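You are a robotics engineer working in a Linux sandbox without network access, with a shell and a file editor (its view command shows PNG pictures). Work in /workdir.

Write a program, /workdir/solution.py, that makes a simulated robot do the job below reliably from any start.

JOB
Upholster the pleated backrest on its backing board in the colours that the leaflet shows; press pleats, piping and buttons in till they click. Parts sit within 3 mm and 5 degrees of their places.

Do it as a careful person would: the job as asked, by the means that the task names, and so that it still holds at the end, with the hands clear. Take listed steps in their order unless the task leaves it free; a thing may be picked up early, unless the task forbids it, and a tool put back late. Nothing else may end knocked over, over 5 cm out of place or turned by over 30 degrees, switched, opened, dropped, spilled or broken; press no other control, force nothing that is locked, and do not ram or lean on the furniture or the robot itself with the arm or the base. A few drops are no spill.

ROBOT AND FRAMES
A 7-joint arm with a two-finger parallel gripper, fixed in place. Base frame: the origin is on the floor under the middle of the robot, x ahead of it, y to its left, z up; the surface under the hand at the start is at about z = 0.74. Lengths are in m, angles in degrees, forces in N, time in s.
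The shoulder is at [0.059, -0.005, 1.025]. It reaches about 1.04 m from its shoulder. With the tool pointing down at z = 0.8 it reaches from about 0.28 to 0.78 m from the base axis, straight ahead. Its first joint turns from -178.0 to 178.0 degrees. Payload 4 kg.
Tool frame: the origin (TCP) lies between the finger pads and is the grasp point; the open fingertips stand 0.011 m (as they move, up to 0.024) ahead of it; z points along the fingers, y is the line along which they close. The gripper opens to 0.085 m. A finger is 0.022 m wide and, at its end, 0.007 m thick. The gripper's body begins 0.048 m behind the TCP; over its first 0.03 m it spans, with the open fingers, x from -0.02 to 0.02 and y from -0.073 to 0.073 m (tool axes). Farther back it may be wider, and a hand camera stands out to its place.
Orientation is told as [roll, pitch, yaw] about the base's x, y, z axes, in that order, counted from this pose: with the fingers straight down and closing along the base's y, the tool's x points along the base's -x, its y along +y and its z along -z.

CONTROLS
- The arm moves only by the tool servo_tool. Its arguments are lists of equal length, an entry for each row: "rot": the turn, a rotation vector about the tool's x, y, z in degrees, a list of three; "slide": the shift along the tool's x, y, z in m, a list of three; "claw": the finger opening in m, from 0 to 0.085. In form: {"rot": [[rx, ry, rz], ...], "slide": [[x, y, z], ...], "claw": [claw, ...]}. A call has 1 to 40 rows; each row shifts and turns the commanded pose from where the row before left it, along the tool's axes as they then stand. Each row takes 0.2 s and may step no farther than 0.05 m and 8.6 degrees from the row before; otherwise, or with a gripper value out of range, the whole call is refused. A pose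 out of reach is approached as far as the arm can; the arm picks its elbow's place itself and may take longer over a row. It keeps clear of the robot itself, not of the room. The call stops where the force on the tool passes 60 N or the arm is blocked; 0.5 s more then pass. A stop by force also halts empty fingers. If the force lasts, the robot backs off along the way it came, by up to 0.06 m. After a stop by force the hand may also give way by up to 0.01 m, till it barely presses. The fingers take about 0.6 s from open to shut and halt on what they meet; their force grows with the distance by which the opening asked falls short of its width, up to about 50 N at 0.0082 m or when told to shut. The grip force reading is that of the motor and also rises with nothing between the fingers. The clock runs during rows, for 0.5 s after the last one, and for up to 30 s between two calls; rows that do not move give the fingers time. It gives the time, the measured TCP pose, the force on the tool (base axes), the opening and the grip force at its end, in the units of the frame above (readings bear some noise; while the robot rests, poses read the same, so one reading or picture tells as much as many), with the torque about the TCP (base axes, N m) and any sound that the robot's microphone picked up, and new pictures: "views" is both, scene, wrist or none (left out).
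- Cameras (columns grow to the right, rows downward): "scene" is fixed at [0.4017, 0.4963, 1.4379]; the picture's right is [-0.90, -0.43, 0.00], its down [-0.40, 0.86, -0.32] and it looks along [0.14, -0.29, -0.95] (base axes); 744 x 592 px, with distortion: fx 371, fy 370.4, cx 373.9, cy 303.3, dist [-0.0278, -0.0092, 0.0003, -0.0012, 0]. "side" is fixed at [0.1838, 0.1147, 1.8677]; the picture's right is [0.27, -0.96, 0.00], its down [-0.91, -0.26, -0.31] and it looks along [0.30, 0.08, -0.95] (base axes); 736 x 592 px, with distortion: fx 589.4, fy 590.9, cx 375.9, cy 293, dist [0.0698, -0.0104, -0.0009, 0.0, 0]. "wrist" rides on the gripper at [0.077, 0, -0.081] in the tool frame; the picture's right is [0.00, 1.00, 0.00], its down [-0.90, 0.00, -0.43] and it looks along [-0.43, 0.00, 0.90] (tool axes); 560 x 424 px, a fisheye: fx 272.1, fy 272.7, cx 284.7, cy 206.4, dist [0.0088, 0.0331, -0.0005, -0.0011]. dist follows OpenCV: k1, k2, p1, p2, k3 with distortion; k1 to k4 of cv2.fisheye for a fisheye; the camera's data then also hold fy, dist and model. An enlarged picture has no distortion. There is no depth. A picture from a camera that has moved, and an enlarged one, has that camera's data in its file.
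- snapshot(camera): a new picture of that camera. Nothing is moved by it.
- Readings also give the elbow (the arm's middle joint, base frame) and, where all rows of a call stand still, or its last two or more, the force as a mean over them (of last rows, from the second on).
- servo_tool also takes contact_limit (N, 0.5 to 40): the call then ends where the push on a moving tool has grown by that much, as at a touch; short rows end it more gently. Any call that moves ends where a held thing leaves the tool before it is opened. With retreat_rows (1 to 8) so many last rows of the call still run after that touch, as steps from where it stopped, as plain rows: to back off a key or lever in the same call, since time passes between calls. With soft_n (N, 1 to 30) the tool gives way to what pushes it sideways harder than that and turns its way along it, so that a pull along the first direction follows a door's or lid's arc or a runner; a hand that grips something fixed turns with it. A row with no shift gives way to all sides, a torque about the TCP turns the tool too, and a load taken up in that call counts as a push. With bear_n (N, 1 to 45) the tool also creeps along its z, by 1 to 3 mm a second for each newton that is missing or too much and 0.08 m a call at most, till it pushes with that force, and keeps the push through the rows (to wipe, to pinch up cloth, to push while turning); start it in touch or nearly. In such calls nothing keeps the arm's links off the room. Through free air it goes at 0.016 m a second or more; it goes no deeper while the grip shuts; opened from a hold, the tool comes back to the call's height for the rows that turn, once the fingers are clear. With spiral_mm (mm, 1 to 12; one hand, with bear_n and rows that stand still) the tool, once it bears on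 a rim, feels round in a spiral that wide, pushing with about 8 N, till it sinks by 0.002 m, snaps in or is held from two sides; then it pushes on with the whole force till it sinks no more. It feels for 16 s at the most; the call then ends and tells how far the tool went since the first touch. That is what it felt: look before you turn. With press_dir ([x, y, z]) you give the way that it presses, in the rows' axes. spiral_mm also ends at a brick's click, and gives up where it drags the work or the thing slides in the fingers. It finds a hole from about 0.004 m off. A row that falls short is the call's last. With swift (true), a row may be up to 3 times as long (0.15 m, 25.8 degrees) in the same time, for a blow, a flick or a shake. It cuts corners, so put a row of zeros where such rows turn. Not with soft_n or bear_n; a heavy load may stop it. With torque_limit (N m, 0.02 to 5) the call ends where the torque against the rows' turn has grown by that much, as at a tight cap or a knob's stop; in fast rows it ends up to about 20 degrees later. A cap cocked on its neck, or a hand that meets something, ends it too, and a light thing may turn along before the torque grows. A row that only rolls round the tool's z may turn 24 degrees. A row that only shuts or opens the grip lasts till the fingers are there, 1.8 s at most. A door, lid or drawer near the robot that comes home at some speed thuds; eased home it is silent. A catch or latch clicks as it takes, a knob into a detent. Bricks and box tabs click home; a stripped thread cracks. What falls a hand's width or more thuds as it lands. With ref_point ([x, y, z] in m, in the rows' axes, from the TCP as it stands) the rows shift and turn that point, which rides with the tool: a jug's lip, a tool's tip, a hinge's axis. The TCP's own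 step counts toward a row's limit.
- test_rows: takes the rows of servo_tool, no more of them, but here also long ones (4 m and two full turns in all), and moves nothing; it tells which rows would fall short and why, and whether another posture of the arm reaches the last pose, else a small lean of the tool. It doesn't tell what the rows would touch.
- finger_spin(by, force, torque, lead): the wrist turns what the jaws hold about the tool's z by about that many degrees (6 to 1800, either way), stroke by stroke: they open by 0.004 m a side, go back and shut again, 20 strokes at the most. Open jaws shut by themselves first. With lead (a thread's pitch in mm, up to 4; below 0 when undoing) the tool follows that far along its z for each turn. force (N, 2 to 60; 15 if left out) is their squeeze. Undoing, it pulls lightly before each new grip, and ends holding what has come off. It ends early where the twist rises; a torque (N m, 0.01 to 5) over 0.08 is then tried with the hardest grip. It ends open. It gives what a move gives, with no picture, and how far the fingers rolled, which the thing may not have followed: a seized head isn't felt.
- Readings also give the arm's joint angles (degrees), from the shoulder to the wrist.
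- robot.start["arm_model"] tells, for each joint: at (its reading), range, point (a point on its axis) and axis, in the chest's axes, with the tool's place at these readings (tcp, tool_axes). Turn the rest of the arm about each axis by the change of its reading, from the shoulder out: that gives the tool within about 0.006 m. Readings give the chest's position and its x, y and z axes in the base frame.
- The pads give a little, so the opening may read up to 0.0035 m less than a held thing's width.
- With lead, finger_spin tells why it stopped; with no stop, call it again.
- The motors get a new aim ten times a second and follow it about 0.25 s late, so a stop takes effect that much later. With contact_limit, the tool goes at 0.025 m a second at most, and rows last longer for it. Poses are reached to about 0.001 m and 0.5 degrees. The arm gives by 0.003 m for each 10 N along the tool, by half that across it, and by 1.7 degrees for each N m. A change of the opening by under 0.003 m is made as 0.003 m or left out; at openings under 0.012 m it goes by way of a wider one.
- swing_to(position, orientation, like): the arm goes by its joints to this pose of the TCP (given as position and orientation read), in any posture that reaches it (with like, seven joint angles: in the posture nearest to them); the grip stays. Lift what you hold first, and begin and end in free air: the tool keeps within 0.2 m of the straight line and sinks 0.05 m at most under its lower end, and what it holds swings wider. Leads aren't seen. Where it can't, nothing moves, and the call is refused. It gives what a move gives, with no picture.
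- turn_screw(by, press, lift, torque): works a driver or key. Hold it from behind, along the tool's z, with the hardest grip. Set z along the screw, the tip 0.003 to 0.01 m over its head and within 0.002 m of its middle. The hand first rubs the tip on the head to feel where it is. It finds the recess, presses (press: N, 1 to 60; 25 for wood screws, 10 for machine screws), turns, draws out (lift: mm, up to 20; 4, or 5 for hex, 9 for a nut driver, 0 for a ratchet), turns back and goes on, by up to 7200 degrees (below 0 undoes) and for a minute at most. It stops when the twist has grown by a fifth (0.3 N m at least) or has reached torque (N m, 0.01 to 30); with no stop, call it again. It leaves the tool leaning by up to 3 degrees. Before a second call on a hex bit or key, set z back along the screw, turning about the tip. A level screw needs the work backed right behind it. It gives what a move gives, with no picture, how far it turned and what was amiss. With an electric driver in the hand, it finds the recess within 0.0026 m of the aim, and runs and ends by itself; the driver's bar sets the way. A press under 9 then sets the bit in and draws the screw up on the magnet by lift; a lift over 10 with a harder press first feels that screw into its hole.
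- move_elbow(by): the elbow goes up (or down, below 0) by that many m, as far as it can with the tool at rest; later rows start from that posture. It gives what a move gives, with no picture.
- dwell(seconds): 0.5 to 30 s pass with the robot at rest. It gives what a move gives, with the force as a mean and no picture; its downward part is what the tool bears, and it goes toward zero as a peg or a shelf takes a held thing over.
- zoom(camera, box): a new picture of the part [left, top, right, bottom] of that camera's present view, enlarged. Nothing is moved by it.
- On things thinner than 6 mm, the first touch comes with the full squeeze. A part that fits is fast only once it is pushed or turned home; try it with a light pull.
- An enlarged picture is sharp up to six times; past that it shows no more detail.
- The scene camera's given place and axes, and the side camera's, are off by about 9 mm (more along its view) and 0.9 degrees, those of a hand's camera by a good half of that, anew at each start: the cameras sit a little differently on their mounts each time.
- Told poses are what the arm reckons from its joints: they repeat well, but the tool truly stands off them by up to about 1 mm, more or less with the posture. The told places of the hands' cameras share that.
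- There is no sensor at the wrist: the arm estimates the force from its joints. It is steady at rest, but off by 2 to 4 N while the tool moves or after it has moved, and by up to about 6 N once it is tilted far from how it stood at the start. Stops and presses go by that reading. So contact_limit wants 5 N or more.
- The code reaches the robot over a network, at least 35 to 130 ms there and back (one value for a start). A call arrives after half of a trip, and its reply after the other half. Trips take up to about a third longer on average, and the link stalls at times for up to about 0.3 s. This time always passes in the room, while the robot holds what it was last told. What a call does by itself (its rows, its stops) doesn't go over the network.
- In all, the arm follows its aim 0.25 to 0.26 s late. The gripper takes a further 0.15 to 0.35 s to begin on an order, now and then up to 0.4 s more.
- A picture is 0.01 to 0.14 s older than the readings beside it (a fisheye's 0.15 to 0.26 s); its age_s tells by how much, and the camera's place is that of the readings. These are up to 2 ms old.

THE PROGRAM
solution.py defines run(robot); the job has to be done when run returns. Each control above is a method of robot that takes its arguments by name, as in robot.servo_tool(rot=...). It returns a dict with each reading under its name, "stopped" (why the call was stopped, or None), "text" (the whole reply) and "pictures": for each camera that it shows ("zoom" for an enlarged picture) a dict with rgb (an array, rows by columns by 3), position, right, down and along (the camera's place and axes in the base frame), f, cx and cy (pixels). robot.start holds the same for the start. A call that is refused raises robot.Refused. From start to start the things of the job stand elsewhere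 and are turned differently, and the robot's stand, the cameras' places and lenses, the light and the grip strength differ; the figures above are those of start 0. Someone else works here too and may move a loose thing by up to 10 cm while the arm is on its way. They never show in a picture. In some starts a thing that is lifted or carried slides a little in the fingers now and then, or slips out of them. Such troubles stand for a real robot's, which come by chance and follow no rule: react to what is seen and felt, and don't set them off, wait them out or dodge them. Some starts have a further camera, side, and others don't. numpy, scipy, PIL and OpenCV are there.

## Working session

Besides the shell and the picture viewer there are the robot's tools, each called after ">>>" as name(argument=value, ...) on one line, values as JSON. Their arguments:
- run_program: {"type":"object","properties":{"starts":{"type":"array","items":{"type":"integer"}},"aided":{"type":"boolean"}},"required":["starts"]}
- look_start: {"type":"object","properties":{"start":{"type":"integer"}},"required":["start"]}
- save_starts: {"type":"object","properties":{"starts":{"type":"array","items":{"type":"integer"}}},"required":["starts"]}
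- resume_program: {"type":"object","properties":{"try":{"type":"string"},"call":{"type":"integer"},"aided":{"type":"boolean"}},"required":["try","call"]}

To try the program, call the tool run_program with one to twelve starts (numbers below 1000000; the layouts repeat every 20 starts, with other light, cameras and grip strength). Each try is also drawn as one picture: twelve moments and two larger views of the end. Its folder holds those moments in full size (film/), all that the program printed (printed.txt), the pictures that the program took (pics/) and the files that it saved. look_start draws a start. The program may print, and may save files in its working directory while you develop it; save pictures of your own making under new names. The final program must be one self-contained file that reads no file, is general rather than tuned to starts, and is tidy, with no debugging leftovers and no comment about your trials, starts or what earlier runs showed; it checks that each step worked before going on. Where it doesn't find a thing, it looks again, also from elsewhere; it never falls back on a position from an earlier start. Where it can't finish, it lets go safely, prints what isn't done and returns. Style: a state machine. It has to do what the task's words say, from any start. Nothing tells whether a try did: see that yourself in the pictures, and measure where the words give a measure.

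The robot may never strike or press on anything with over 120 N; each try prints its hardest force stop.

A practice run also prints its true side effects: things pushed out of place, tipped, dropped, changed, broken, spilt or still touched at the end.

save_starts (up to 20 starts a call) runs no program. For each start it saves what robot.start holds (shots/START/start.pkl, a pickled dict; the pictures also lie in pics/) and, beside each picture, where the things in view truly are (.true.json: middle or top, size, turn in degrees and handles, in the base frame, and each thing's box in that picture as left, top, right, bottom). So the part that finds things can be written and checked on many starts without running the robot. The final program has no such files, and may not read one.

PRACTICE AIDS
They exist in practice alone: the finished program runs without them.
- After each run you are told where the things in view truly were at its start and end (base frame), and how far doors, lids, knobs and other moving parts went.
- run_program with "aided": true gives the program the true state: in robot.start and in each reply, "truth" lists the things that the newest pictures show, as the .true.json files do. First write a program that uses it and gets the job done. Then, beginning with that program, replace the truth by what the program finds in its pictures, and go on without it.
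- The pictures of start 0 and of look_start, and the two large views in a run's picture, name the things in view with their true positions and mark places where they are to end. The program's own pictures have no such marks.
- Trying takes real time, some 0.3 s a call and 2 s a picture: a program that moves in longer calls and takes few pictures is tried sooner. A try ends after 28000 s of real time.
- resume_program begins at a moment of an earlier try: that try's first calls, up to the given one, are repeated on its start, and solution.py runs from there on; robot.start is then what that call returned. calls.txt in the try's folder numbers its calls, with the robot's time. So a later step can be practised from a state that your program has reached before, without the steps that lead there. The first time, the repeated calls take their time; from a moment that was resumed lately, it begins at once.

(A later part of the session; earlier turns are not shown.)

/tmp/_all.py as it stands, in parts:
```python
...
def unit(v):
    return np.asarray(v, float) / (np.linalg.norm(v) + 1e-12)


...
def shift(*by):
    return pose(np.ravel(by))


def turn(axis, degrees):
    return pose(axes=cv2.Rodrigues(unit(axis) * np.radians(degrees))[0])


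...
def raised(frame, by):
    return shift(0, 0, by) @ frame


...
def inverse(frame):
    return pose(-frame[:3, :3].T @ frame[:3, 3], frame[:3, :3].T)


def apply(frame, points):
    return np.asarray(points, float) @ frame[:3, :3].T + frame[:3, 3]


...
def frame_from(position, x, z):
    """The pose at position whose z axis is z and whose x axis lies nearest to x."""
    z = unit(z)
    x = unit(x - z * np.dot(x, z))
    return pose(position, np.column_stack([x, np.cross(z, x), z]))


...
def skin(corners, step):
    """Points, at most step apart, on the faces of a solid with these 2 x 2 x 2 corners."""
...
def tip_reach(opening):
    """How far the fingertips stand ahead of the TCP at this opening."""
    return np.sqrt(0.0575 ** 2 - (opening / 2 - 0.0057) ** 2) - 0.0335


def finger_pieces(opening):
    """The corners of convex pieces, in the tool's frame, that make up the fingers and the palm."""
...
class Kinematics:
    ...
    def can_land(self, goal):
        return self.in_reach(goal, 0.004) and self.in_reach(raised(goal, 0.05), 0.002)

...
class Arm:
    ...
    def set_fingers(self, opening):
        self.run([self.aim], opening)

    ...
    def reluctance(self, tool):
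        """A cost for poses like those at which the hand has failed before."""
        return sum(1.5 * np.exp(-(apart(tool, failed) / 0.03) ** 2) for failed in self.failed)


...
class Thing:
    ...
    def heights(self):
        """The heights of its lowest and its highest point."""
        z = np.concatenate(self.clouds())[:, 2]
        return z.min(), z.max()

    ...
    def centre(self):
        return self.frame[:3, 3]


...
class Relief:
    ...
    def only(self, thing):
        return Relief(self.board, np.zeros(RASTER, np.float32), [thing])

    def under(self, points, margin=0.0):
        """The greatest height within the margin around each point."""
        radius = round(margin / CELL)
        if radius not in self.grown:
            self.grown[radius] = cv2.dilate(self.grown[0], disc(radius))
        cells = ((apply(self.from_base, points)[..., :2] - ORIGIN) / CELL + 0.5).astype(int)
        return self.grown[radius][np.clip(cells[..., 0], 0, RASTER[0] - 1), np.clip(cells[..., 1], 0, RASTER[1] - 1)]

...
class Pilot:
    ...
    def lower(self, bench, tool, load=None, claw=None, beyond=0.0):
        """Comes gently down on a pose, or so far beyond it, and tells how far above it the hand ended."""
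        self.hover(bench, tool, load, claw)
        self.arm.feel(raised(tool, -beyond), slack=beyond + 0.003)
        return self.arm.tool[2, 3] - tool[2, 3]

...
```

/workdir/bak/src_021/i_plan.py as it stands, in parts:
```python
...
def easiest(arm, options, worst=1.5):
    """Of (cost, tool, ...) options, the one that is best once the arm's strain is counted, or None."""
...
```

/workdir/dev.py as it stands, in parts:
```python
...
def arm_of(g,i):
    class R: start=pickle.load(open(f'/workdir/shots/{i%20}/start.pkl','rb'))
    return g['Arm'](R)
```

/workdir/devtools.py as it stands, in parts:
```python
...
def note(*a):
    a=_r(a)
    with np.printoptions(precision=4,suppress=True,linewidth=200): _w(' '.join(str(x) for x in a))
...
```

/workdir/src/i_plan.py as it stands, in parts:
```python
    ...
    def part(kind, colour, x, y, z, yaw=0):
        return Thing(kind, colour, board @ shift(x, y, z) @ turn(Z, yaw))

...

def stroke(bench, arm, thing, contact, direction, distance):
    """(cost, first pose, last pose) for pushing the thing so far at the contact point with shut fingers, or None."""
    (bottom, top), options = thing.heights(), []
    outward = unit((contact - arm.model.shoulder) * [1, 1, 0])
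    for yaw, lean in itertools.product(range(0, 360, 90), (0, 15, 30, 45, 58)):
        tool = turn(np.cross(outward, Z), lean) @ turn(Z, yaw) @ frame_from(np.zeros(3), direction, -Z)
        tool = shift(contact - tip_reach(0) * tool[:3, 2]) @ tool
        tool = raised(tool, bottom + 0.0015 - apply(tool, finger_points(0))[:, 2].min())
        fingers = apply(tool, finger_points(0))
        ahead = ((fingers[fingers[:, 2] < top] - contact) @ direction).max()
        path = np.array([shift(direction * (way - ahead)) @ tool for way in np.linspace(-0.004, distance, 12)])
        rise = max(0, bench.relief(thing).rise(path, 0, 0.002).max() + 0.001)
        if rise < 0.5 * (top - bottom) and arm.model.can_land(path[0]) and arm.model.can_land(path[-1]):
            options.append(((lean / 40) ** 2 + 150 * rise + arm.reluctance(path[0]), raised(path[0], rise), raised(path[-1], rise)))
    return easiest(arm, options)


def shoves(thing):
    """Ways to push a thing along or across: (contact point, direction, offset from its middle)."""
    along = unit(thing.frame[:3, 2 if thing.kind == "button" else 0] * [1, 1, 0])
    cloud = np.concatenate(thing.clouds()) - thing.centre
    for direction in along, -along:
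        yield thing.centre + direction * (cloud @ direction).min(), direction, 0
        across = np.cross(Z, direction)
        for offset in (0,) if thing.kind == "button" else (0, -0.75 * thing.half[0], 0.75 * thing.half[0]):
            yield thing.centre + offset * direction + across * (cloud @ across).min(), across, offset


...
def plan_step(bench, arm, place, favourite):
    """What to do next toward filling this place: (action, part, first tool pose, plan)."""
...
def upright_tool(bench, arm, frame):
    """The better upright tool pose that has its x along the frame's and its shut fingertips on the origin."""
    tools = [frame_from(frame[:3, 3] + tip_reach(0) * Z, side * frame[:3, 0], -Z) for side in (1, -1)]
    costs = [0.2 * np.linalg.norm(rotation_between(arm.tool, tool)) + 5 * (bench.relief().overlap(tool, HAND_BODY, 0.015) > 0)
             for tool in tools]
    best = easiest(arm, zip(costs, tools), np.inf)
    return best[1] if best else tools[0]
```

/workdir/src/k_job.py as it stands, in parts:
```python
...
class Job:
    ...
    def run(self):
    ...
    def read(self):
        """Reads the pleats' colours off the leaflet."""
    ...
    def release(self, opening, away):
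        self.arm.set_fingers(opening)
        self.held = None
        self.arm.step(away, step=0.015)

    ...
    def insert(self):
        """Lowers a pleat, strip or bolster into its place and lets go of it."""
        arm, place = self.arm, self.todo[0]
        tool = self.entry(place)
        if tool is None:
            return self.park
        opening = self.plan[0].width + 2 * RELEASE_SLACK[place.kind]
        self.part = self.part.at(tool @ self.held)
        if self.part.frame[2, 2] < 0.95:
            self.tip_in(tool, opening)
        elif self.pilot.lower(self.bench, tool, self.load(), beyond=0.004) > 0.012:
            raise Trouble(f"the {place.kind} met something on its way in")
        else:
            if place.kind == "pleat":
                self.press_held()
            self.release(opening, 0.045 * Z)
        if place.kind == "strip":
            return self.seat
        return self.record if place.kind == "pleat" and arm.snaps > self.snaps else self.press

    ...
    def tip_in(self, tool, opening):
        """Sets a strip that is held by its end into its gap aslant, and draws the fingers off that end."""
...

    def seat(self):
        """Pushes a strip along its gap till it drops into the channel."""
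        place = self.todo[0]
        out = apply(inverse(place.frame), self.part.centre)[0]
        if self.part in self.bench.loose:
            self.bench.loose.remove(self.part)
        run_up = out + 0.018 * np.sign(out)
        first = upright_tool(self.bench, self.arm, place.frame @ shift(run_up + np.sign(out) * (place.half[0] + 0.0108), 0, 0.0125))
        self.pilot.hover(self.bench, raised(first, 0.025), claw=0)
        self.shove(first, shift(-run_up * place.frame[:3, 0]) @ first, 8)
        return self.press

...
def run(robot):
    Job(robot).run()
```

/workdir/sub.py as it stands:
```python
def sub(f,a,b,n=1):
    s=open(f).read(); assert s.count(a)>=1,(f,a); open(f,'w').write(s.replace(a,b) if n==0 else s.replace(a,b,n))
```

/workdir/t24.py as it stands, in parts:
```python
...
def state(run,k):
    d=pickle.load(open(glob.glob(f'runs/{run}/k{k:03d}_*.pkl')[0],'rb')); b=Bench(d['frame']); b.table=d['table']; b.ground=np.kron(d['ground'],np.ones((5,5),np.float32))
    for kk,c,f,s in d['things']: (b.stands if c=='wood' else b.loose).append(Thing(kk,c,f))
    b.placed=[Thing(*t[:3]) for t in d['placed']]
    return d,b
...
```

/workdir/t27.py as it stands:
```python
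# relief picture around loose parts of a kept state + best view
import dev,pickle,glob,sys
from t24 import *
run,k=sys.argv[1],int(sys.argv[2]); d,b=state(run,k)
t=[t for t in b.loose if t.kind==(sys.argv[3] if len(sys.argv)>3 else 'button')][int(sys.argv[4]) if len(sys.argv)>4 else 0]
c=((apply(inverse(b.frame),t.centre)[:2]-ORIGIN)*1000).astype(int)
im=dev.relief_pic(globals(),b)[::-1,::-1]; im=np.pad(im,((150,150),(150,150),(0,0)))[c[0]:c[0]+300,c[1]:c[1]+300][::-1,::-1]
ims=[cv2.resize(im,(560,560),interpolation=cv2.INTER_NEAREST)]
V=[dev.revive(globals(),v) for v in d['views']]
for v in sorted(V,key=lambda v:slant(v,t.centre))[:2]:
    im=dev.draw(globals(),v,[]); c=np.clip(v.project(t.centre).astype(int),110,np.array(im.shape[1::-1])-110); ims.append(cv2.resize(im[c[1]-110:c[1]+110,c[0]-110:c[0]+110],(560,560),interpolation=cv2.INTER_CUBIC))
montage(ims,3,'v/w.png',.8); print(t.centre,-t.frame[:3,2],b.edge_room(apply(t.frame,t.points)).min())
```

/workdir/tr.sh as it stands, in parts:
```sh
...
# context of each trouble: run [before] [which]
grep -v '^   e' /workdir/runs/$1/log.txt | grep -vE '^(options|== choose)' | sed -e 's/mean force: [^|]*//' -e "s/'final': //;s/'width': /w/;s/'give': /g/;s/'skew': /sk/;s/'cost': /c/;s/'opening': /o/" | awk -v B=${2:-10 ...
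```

```bash
cd /workdir; export OMP_NUM_THREADS=1; grep -E "snap|^STEP .* place|^keep .* done" runs/029_start40/log.txt | sed -e 's/q\[[^]]*\]//' -e 's/{.*//' -e 's/mean force: [^|]*//' | awk '!/^STEP/ || $2!=p {print} /^STEP/{p=$2}' | cut -c1-170; python3 t27.py 029_start40 46 strip 0; grep '^stock' runs/029_start40/log.txt | tail -1 | cut -c1-400
```

```text
STEP 17 place pleat [0.205, 0.375, 0.758] 
   > t92.3 [0.5763, 0.1944, 0.7886] [0.3, 0.1, -134.9] F[-12.6, -7.2, 39.1] gap 0.0459  | heard: snap
keep 6 done 95.8
STEP 16 place pleat [0.406, 0.471, 0.758] 
   > t176.1 [0.5181, 0.2235, 0.7881] [0.3, 0.6, -135.2] F[-10.2, -6.3, 39.6] gap 0.0459  | heard: snap
keep 12 done 179.6
STEP 15 place pleat [0.407, 0.471, 0.758] 
   > t228.1 [0.6205, 0.1503, 0.7922] [0.5, 0.2, 45.5] F[-14.2, -2.3, 38.6] gap 0.0459  | heard: snap
keep 16 done 231.6
STEP 14 place pleat [0.28, 0.348, 0.758] 
   > t260.4 [0.4875, 0.2813, 0.7963] [0.8, 0.4, -134.6] F[-8.3, -9.2, 38.1] gap 0.0459  | heard: snap
keep 20 done 264.2
STEP 13 place pleat [0.325, 0.223, 0.758] 
   > t290.2 [0.6639, 0.1065, 0.7881] [0.1, 0.0, -134.8] F[-15.3, -3.7, 38.3] gap 0.0459  | heard: snap
keep 24 done 294.2
STEP 12 place strip [0.808, -0.181, 0.762] 
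   > t337.4 [0.5106, 0.2599, 0.8083] [0.1, -0.1, 44.9] F[-11.5, -7.1, 40.5] gap 0.0  | heard: snap
keep 28 done 338.5
STEP 11 place strip [0.353, 0.367, 0.746] 
   > t500.5 [0.5547, 0.2164, 0.8084] [-0.1, -0.1, 45.1] F[-12.5, -6.3, 39.9] gap 0.0  | heard: snap
keep 35 done 501.5
STEP 10 place strip [0.529, -0.006, 0.749] 
   > t715.3 [0.5982, 0.1721, 0.8082] [0.1, 0.1, -135.0] F[-13.5, -5.5, 39.9] gap 0.0  | heard: snap
keep 45 done 716.3
[ 1.0319893  -0.07943232  0.74567455] [ 0.91856452 -0.38067642 -0.10641753] 0.155
stock [['hw', [76, 412, 13], 0.98], ['rw', [-15, -408, -9], 1.0], ['bw', [-3, 248, 8], 1.0], ['bw', [-42, -239, 8], 1.0], ['sr', [129, -516, -6], 1.0], ['bb', [-33, 451, 0], 1.0], ['bb', [37, 176, 0], 1.0], ['bb', [130, 359, 0], 1.0], ['bb', [176, 433, 0], 1.0], ['bb', [-75, 437, -1], 0.98], ['bb', [66, 469, -2], 0.98]]
```

View /workdir/v/w.png

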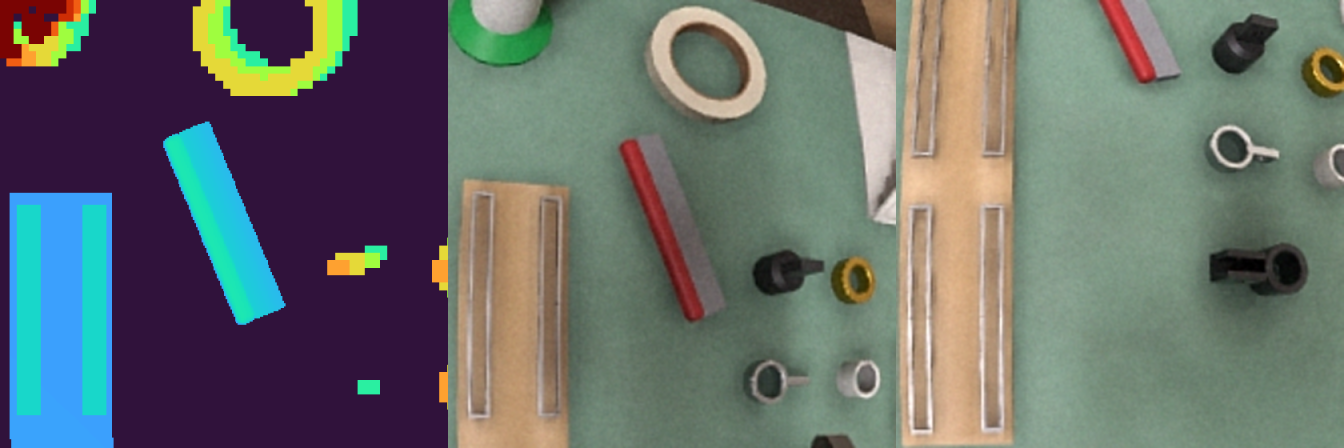

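```bash
cd /workdir; export OMP_NUM_THREADS=1; python3 - <<'EOF'
from sub import sub
old=open('src/i_plan.py').read(); a=old.index('def stroke('); b=old.index('def shoves(')
new='''def stroke(bench, arm, thing, contact, direction, distance):
    """(cost, first pose, last pose) for pushing the thing so far at the contact point with shut fingers, or None.
    Their tips go down to the thing's foot, or only just hook over its edge."""
    relief, options = bench.relief(thing), []
    edge = relief.only(thing).under(contact, 0.005)
    outward = unit((contact - arm.model.shoulder) * [1, 1, 0])
    tips = np.concatenate([skin(piece, 0.002) for piece in finger_pieces(0)[:4]])
    for yaw, lean, level in itertools.product(range(0, 360, 90), (0, 15, 30, 45, 52, 58, 64), (thing.heights()[0] + 0.0015, edge - 0.0045)):
        tool = shift(contact) @ turn(np.cross(outward, Z), lean) @ turn(Z, yaw) @ frame_from(-tip_reach(0) * -Z, direction, -Z)
        tool = raised(tool, level - apply(tool, tips)[:, 2].min())
        low = [point for point in apply(tool, tips) if point[2] < max(edge, level + 0.001)] - contact
        aside = np.cross(Z, direction)
        tool = shift(-direction * (low @ direction).max() - aside * (low @ aside).mean()) @ tool
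        path = np.array([shift(direction * way) @ tool for way in np.linspace(-0.004, distance, 12)])
        if arm.model.can_land(path[0]) and arm.model.can_land(path[-1]):
            rise = max(0, relief.rise(path, 0, 0.002).max() + 0.001)
            if level + rise < edge - 0.003:
                cost = (lean / 40) ** 2 + 100 * (level + rise - thing.heights()[0]) + arm.reluctance(path[0])
                options.append((cost, raised(path[0], rise), raised(path[-1], rise)))
    return easiest(arm, options)


'''
open('src/i_plan.py','w').write(old[:a]+new.replace('-tip_reach(0) * -Z','tip_reach(0) * Z')+old[b:])
sub('src/i_plan.py','(0, -0.75 * thing.half[0], 0.75 * thing.half[0])','(0, -0.8 * thing.half[0], 0.8 * thing.half[0])')
sub('src/k_job.py','''            self.tip_in(tool, opening)
''','''            self.tip_in(tool, opening)
            return self.straighten
''')
sub('src/k_job.py','''    def seat(self):''','''    def straighten(self):
        """Pinches the end of a strip that sticks out of its gap, which stands it upright over its channel."""
        arm, place = self.arm, self.todo[0]
        out = apply(inverse(place.frame), self.part.centre)[0]
        tool = upright_tool(self.bench, arm, place.frame @ shift(np.sign(out) * (place.half[0] + 0.019), 0, 0.004))
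        if self.pilot.lower(self.bench, tool, claw=0.03) < 0.004:
            arm.set_fingers(0)
            note("straighten", arm.gap)  # DEV
            arm.run([raised(arm.aim, 0.003), raised(arm.aim, 0.001)], rest=1)
        self.release(0.03, 0.03 * Z)
        return self.seat

    def seat(self):''')
EOF
cat > t32.py <<'EOF'
from t24 import *
import time
d,b=state(sys.argv[1],int(sys.argv[2])); arm=dev.arm_of(globals(),int(sys.argv[1].split('start')[1])); todo=[Thing(*x[:3]) for x in d['todo']]
for _ in range(4):
    t0=time.time(); act,t,first,plan=plan_step(b,arm,todo[0],None)
    print(act,round(time.time()-t0,1),t.centre.round(3),first[:3,3].round(3),first[:3,2].round(2),first[:3,0].round(2),plan[1][:3,3].round(3) if act=='push' else {k:v for k,v in plan[0].__dict__.items() if k!='tool'})
    if act!='push': break
    b.loose[b.loose.index(t)]=plan[2]
EOF
python3 t32.py 029_start40 46; grep -n " 740\.[0-9] s" runs/029_start40/calls.txt; grep -n " 547\.4 s" runs/029_start31/calls.txt
```

```text
push 4.9 [ 1.032 -0.079  0.746] [ 1.028 -0.139  0.765] [ 0.84 -0.12 -0.53] [ 0.47 -0.32  0.82] [ 0.955 -0.109  0.765]
place 0.3 [ 1.018 -0.065  0.746] [ 0.959 -0.089  0.765] [ 0.65  0.27 -0.71] [0.65 0.27 0.71] {'width': np.float64(0.03281261054934918), 'give': 0.0035, 'final': True, 'skew': 0, 'cost': np.float64(2.8238268848279855), 'opening': np.float64(0.04081261054934918)}
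350:350 740.8 s servo_tool
351:351 740.9 s snapshot
265:265 547.4 s servo_tool
```

```bash
cd /workdir && ls && wc -l src/*.py
```

```text
ba0.py
bak
build.py
cstat.py
dev.py
devtools.py
exp_button.py
kin.py
lg.sh
lib0.py
lib1.py
lib2.py
mock.py
montage.py
pics
resume.py
runs
shots
solution.py
src
st.sh
start0
sub.py
t1.py
t10.py
t11.py
t12.py
t13.py
t14.py
t15.py
t16.py
t17.py
t18.py
t19.py
t2.py
t20.py
t21.py
t22.py
t23.py
t24.py
t25.py
t26.py
t27.py
t28.py
t29.py
t3.py
t30.py
t31.py
t32.py
t4.py
t5.py
t6.py
t7.py
t8.py
t9.py
tr.sh
v
x1.py
x2.py
x3.py
x_survey.py
   110 src/a_geometry.py
   232 src/b_arm.py
   123 src/c_view.py
   103 src/d_board.py
   168 src/e_things.py
   160 src/f_find.py
   162 src/g_relief.py
   149 src/h_pilot.py
   399 src/i_plan.py
   122 src/j_look.py
   410 src/k_job.py
  2138 total
```

```bash
cd /workdir && cat src/k_job.py
```

```text
# ---------------------------------------------------------------------------------------------
# The job, as a state machine
# ---------------------------------------------------------------------------------------------

SURVEY = [(0.15, 0.24), (0.15, 0.43), (-0.04, 0.43), (-0.04, 0.22), (-0.04, 0.0),
          (-0.04, -0.24), (-0.04, -0.48), (0.15, -0.48), (0.15, -0.26)]
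MOST_SETBACKS, MOST_STEPS, MOST_TAPS = 7, 24, 14
PRESS_FORCE = 40
EDGE_ROOM = {"pleat": 0.02, "bolster": 0.01, "strip": 0.04, "button": 0.09}


class Job:
    """Each state is a method that returns the next state, or raises Trouble, which leads to recover."""

    def __init__(self, robot):
        self.robot, self.pilot = robot, Pilot(robot)
        self.arm, self.dice = self.pilot.arm, np.random.default_rng(1)
        self.bench = self.todo = None
        self.action = self.part = self.approach = self.plan = None
        self.seen = self.held = None
        self.setbacks = self.steps = self.snaps = 0

    def run(self):
        state = self.locate
        while state:
            note("==", state.__name__)  # DEV
            try:
                state = state()
            except (Trouble, self.robot.Refused) as trouble:
                print("Setback:", trouble)
                note("TROUBLE", trouble)  # DEV
                self.setbacks += 1
                state = self.recover if self.setbacks <= MOST_SETBACKS + 2 else self.report

    # Getting to know the bench

    def locate(self):
        """Finds the board roughly, in the fixed cameras' pictures and the hand camera's."""
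        pictures = list(self.robot.start["pictures"].values())
        if self.setbacks:
            self.arm.move(turn(Z, self.dice.uniform(-30, 30)) @ raised(self.arm.tool, 1.1 - self.arm.tool[2, 3]))
            pictures = [self.robot.snapshot(camera=name)["pictures"][name] for name in self.robot.start["pictures"]]
        board = spot_board([View(picture) for picture in pictures])
        if board is None:
            raise Trouble("the backing board is not in sight")
        self.bench = Bench(board)
        return self.calibrate

    def jitter(self):
        """A sideways step that makes a repeated look a different one."""
        return self.dice.uniform(-0.05, 0.05, 3) * [1, 1, 0] * (self.setbacks > 0)

    def view_board(self, side, distance):
        bench = self.bench
        side = bench.frame[:3, :3] @ side
        self.pilot.travel(bench, self.pilot.vantage(bench, bench.board.centre, distance, [side], 0.22 * distance * side + self.jitter() / 2))
        return self.pilot.close_view(apply(bench.frame, 1.2 * BOARD_HOLES))

    def view_bench(self, stops):
        bench, views = self.bench, []
        sides = [bench.frame[:3, :3] @ unit([1, y, 0]) for y in (0, 1, -1)]
        for x, y in stops:
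            self.pilot.travel(bench, self.pilot.vantage(bench, apply(bench.frame, [x, y, 0]) + self.jitter(), 0.33, sides), claw=OPEN)
            views.append(self.pilot.wide_view())
        return views

    def calibrate(self):
        """Tours the bench; measures the camera's mounting and the board's place, and finds the parts."""
        pilot = self.pilot
        way = 1 if self.arm.tool[:3, 0] @ self.bench.frame[:3, 1] > 0 else -1
        close = [self.view_board(way * Y, 0.265)]
        views = self.view_bench(SURVEY[::way][:4])
        close.append(self.view_board(X, 0.235))
        views += self.view_bench(SURVEY[::way][4:])
        close.append(self.view_board(-way * Y, 0.265))
        keep("survey", dict(shots=[(t, dict(v.__dict__, layers={}, rgb=v.rgb.astype(np.uint8))) for t, vs in (("cal", close), ("survey", views)) for v in vs], board=self.bench.frame, start=self.robot.start))  # DEV
        fitted, tint = calibrate(close + views, self.bench.frame), table_chroma(views)
        if fitted is None or tint is None:
            raise Trouble("the board's holes could not be made out")
        pilot.mount, pilot.tint, self.bench = fitted[0], tint, Bench(fitted[1])
        self.bench.table = table_top([pilot.develop(view) for view in views], self.bench.frame)
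        pilot.table = coarse_plane(self.bench.frame, TABLE_Z)[self.bench.table]
        self.bench.take_stock([pilot.develop(view) for view in views])
        keep_state(self, "stock")  # DEV
        return self.read

    def read(self):
        """Reads the pleats' colours off the leaflet."""
        bench, pilot = self.bench, self.pilot
        away, along = bench.frame[:3, :2].T
        for y, half in ((-0.1, 0.075), (-0.1, 0.13), (0.0, 0.13), (0.1, 0.13)):
            target = apply(bench.leaflet.frame, [0.025, y, 0.043])
            pilot.travel(bench, pilot.vantage(bench, target, 0.24, [self.arm.tool[:3, 0], away], self.jitter() - 0.11 * away))
            colours = read_leaflet(pilot.close_view(target + half * np.array([along, -along])), bench.leaflet)
            if colours:
                print("The leaflet shows:", ", ".join(colours))
                self.todo, self.setbacks = places(bench.frame, colours), 0
                return self.choose
        raise Trouble("the leaflet could not be read")

    def survey(self):
        """Tours the bench again and finds what is loose on it."""
        way = 1 if apply(inverse(self.bench.frame), self.arm.tool[:3, 3])[1] > 0 else -1
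        views = self.view_bench(SURVEY[::way])
        self.bench.take_stock(views)
        keep_state(self, "stock", views)  # DEV
        return self.choose

    # Taking a part

    def choose(self):
        """Decides what to do next, and has a close look at the part first."""
        if not self.todo:
            return self.finish
        self.steps += 1
        if self.steps > MOST_STEPS:
            self.setbacks = MOST_SETBACKS
            raise Trouble("no headway is being made")
        self.action, self.part, self.approach, self.plan = plan_step(self.bench, self.arm, self.todo[0], self.seen)
        note("STEP", len(self.todo), self.action, self.part.kind, self.part.centre, self.plan and {k: v for k, v in getattr(self.plan[0], "__dict__", {}).items() if k != "tool"}, self.approach[:3, 2])  # DEV
        if self.part is not self.seen:
            return self.look
        self.seen, self.snaps = None, self.arm.snaps
        return {"seat": self.seat, "push": self.push}.get(self.action, self.grip)

    def look(self):
        """Finds out exactly how the chosen part and its neighbours lie."""
        bench = self.bench
        views = two_views(self.pilot, bench, self.part, self.approach)
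        keep_state(self, "look", views)  # DEV
        bench.loose.remove(self.part)
        part, sure = find_again(views, bench, self.part)
        if part is None:
            raise Trouble(f"a {self.part.kind} is no longer where it was")
        bench.stands = refit_neighbours(views, bench.stands, part)
        bench.loose = refit_neighbours(views, bench.loose, part) + [part]
        self.seen = part if sure else None
        if not sure and apart(part.frame, self.part.frame) < 0.01:
            self.arm.failed.append(self.approach)
        return self.choose

    def grip(self):
        """Takes the part, lifts it and looks how it is held."""
        arm, (grasp,) = self.arm, self.plan
        if self.pilot.lower(self.bench, grasp.tool, claw=grasp.opening) > 0.004:
            raise Trouble(f"the fingers met something on their way to a {self.part.kind}")
        arm.set_fingers(0)
        if abs(arm.gap - grasp.width) > 0.004:
            raise Trouble(f"the fingers did not close on the {self.part.kind}")
        self.bench.loose.remove(self.part)
        self.held = squared(self.part, arm.tool)
        self.lift()
        self.check_hold(far=0.06 * (self.part.kind != "button"))
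        return self.carry if self.action == "place" else self.park

    def lift(self):
        """Lifts the held part, but not over the table's edge: from there it is first brought inward."""
        arm, low = self.arm, raised(self.arm.aim, 0.008)
        inward = way_inward(self.bench, low, arm.gap, self.load(), EDGE_ROOM[self.part.kind])
        if inward:
            note("inward", len(inward), inward[-1][:3, 3] - low[:3, 3])  # DEV
            arm.run([low] + inward, contact_limit=10)
        arm.step((low[2, 3] + 0.047 - arm.aim[2, 3]) * Z, step=0.012, rest=1)

    def load(self):
        return apply(self.held, self.part.points)

    def holding(self):
        return self.held is not None and abs(self.arm.gap - self.plan[0].width) < 0.005 and self.arm.gap > 0.002

    def check_hold(self, far=0.0, also=()):
        """Makes sure that the part is in the hand and measures how it lies there.  Gives the view."""
        if not self.holding():
            raise Trouble(f"the {self.part.kind} slipped out of the fingers")
        view = self.pilot.close_view(np.r_[apply(self.arm.tool, self.load()), np.reshape(also, (-1, 3))], 80)
        keep_state(self, "hand", [view])  # DEV
        part = in_hand(view, self.part.at(self.arm.tool @ self.held), far)
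        if part and part.kind == "bolster":
            part = by_its_holes(view, part) or part
        if part is not None:
            self.held = inverse(self.arm.tool) @ part.frame
        elif self.action == "place":
            raise Trouble(f"the {self.part.kind} cannot be made out in the hand")
        return view

    def release(self, opening, away):
        self.arm.set_fingers(opening)
        self.held = None
        self.arm.step(away, step=0.015)

    # Making a part easier to take

    def park(self):
        """Puts the held part down on a free spot of the table."""
        place = next(place for place in self.todo if place.like(self.part))
        opening = self.arm.gap + 0.012
        plan = plan_parking(self.bench, self.arm, self.part, place, self.held, opening)
        if plan is None:
            raise Trouble(f"there is no room to put a {self.part.kind} down")
        self.pilot.lower(self.bench, plan[0], self.load(), beyond=0.001)
        if not self.holding():
            raise Trouble(f"the {self.part.kind} slipped out of the fingers")
        self.release(opening, 0.03 * Z)
        self.bench.loose.append(plan[1])
        return self.choose

    def push(self):
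        """Pushes the part to where the fingers can get at it."""
        first, last, pushed = self.plan
        self.pilot.hover(self.bench, first, claw=0)
        self.shove(first, last, 15)
        self.bench.loose[self.bench.loose.index(self.part)] = pushed
        return self.choose

    def shove(self, first, last, limit):
        self.arm.feel(first)
        if self.arm.tool[2, 3] > first[2, 3] + 0.003:
            raise Trouble(f"the fingers met something beside a {self.part.kind}")
        self.arm.feel(last, limit)
        back = shift(0.003 * unit(first[:3, 3] - last[:3, 3])) @ self.arm.aim
        self.arm.run([back, raised(back, 0.025)])

    # Fitting a part

    def entry(self, place):
        found = entry(self.bench.relief(), self.arm, place, self.held, self.plan[0].width, self.arm.tool)
        return found and found[1]

    def carry(self):
        """Brings the part over its place and looks once more how it is held."""
        place = self.todo[0]
        tool = self.entry(place)
        if tool is None:
            return self.park
        self.pilot.hover(self.bench, tool, self.load())
        if place.kind == "button":
            return self.insert_button
        self.check_hold()
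        return self.insert

    def insert(self):
        """Lowers a pleat, strip or bolster into its place and lets go of it."""
        arm, place = self.arm, self.todo[0]
        tool = self.entry(place)
        if tool is None:
            return self.park
        opening = self.plan[0].width + 2 * RELEASE_SLACK[place.kind]
        self.part = self.part.at(tool @ self.held)
        if self.part.frame[2, 2] < 0.95:
            self.tip_in(tool, opening)
            return self.straighten
        elif self.pilot.lower(self.bench, tool, self.load(), beyond=0.004) > 0.012:
            raise Trouble(f"the {place.kind} met something on its way in")
        else:
            if place.kind == "pleat":
                self.press_held()
            self.release(opening, 0.045 * Z)
        if place.kind == "strip":
            return self.seat
        return self.record if place.kind == "pleat" and arm.snaps > self.snaps else self.press

    def press_held(self):
        """Presses the held pleat onto its studs, feeling round for them if it does not click."""
        arm = self.arm
        arm.bear(PRESS_FORCE)
        if arm.snaps == self.snaps and (arm.tool @ self.held)[2, 3] > self.todo[0].centre[2] + 0.0028:
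            arm.bear(PRESS_FORCE, spiral_mm=5)

    def tip_in(self, tool, opening):
        """Sets a strip that is held by its end into its gap aslant, and draws the fingers off that end."""
        arm, strip = self.arm, self.part.frame
        self.pilot.lower(self.bench, shift(0.014 * strip[:3, 2]) @ tool, self.load())
        arm.feel(tool)
        if arm.miss(tool) > 0.008:
            raise Trouble("the strip met something on its way in")
        arm.step(0.004 * strip[:3, 2], claw=opening + 0.004, rest=3)
        self.held = None
        end = apply(inverse(strip), tool[:3, 3])[0]
        arm.feel(shift(np.sign(end) * (0.087 - abs(end)) * strip[:3, 0]) @ arm.aim, 8)
        arm.step(0.04 * Z)

    def straighten(self):
        """Pinches the end of a strip that sticks out of its gap, which stands it upright over its channel."""
        arm, place = self.arm, self.todo[0]
        out = apply(inverse(place.frame), self.part.centre)[0]
        tool = upright_tool(self.bench, arm, place.frame @ shift(np.sign(out) * (place.half[0] + 0.019), 0, 0.004))
        if self.pilot.lower(self.bench, tool, claw=0.03) < 0.004:
            arm.set_fingers(0)
            note("straighten", arm.gap)  # DEV
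            arm.run([raised(arm.aim, 0.003), raised(arm.aim, 0.001)], rest=1)
        self.release(0.03, 0.03 * Z)
        return self.seat

    def seat(self):
        """Pushes a strip along its gap till it drops into the channel."""
        place = self.todo[0]
        out = apply(inverse(place.frame), self.part.centre)[0]
        if self.part in self.bench.loose:
            self.bench.loose.remove(self.part)
        run_up = out + 0.018 * np.sign(out)
        first = upright_tool(self.bench, self.arm, place.frame @ shift(run_up + np.sign(out) * (place.half[0] + 0.0108), 0, 0.0125))
        self.pilot.hover(self.bench, raised(first, 0.025), claw=0)
        self.shove(first, shift(-run_up * place.frame[:3, 0]) @ first, 8)
        return self.press

    def insert_button(self):
        """Feeds the button's shank into its hole in the bolster and lets it drop in."""
        arm, place = self.arm, self.todo[0]
        mouth = raised(place.frame, BOLSTER_TOP - place.centre[2])
        hole = hole_near(self.check_hold(also=mouth[:3, 3] + 0.01 * np.r_[np.eye(3), -np.eye(3)]), mouth, 0.005)
        note("hole off", hole is not None and (hole - mouth[:3, 3]) * 1000)  # DEV
        tool = self.entry(place if hole is None else place.at(shift(hole - mouth[:3, 3]) @ place.frame))
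        if tool is None:
            return self.park
        self.pilot.hover(self.bench, tool, self.load())
        if not self.tap_round(tool):
            print("Setback: a button's shank did not find its hole.")
            note("TROUBLE a button's shank did not find its hole")  # DEV
            self.arm.failed.append(self.approach)
            self.action = "park"
            self.check_hold()
            return self.park
        self.release(self.plan[0].width + 2 * RELEASE_SLACK["button"], -0.035 * arm.tool[:3, 2])
        return self.press

    def tap_round(self, tool):
        """Taps with the shank's tip, each time close to where it has sunk deepest, till it goes into the hole."""
        arm, taps = self.arm, []
        touch = raised(tool, BOLSTER_TOP - apply(tool @ self.held, SHANK_TIP)[2])
        spots = [0.002 * np.array([i + j / 2, 0.87 * j, 0]) for i in range(-4, 5) for j in range(-3, 4)]
        for _ in range(MOST_TAPS):
            deepest = min(taps, key=lambda tap: tap[0], default=(0, 0))[1]
            spot = spots.pop(np.argmin([np.linalg.norm(spot - deepest) + 0.6 * np.linalg.norm(spot) for spot in spots]))
            there = shift(spot) @ touch
            arm.move(raised(there, 0.005), rest=2)
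            arm.feel(raised(there, -0.01), slack=0.004, step=0.003)
            taps.append((arm.tool[2, 3] - touch[2, 3] + 0.15 * np.linalg.norm(spot), spot))
            note("tap", spot * 1000, (arm.tool[:3, 3] - touch[:3, 3]) * 1000)  # DEV
            if arm.tool[2, 3] < touch[2, 3] - 0.007:
                arm.feel(shift(spot) @ tool, slack=0.01)
                return self.holding()
            arm.step((touch[2, 3] + 0.005 - arm.aim[2, 3]) * Z)
        return False

    def press(self):
        """Presses the part home with shut fingers, and checks its height and its click."""
        arm, place = self.arm, self.todo[0]
        clicks = place.kind != "bolster"
        for x in (0,) if clicks else (-0.13, 0.13):
            tool = upright_tool(self.bench, arm, place.frame @ shift(x, 0, place.pieces[0].high[2]))
            self.pilot.hover(self.bench, raised(tool, 0.018), claw=0)
            arm.feel(raised(tool, -0.008), slack=0.0115)
            high = arm.tool[2, 3] - tool[2, 3]
            if 0.0025 < high < 0.009 and place.kind != "button":
                arm.bear(PRESS_FORCE, spiral_mm=4)
            if abs(arm.tool[2, 3] - tool[2, 3]) < 0.004 and arm.snaps == self.snaps:
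                arm.bear(PRESS_FORCE if clicks else 20)
                if clicks and arm.snaps == self.snaps:
                    arm.step(-0.006 * Z, step=0.002, rest=2)
            note("pressed", high * 1000, (arm.tool[2, 3] - tool[2, 3]) * 1000, arm.snaps - self.snaps)  # DEV
            home = abs(arm.tool[2, 3] - tool[2, 3]) < 0.0025 and (arm.snaps > self.snaps or not clicks)
            arm.step(0.045 * Z)
            if not home:
                raise Trouble(f"the {place.kind} did not go home")
        return self.record

    def record(self):
        place = self.todo.pop(0)
        self.bench.placed.append(place)
        self.setbacks = self.steps = 0
        self.approach = None
        keep_state(self, "done")  # DEV
        return self.choose

    # Troubles, and the end

    def recover(self):
        """Puts down what the hand holds, gets the hand free and looks over the bench afresh."""
        arm = self.arm
        if self.approach is not None:
            arm.failed.append(self.approach)
        if self.holding():
            load, self.held = self.load(), None
            arm.step(0.03 * Z)
            self.pilot.lower(self.bench, self.approach, load)
        self.held = self.seen = self.approach = None
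        if arm.gap < OPEN - 0.012:
            arm.set_fingers(arm.gap + 0.008)
        arm.step(max(0, 0.86 - arm.tool[2, 3]) * Z, step=0.02)
        if self.setbacks > MOST_SETBACKS:
            return self.finish
        return self.locate if self.pilot.tint is None else self.read if self.todo is None else self.survey

    def finish(self):
        """Takes the open hand well clear of the work."""
        if self.bench is not None:
            self.pilot.travel(self.bench, self.pilot.vantage(self.bench, self.bench.board.centre, 0.36, [self.bench.frame[:3, 0]]), claw=OPEN)
        return self.report

    def report(self):
        if self.todo is None:
            print("Not done: no part has been fitted.")
        elif self.todo:
            print("Not done:", ", ".join(f"{place.colour} {place.kind}" for place in self.todo))
        else:
            print("The backrest is done.")


def run(robot):
    Job(robot).run()
```

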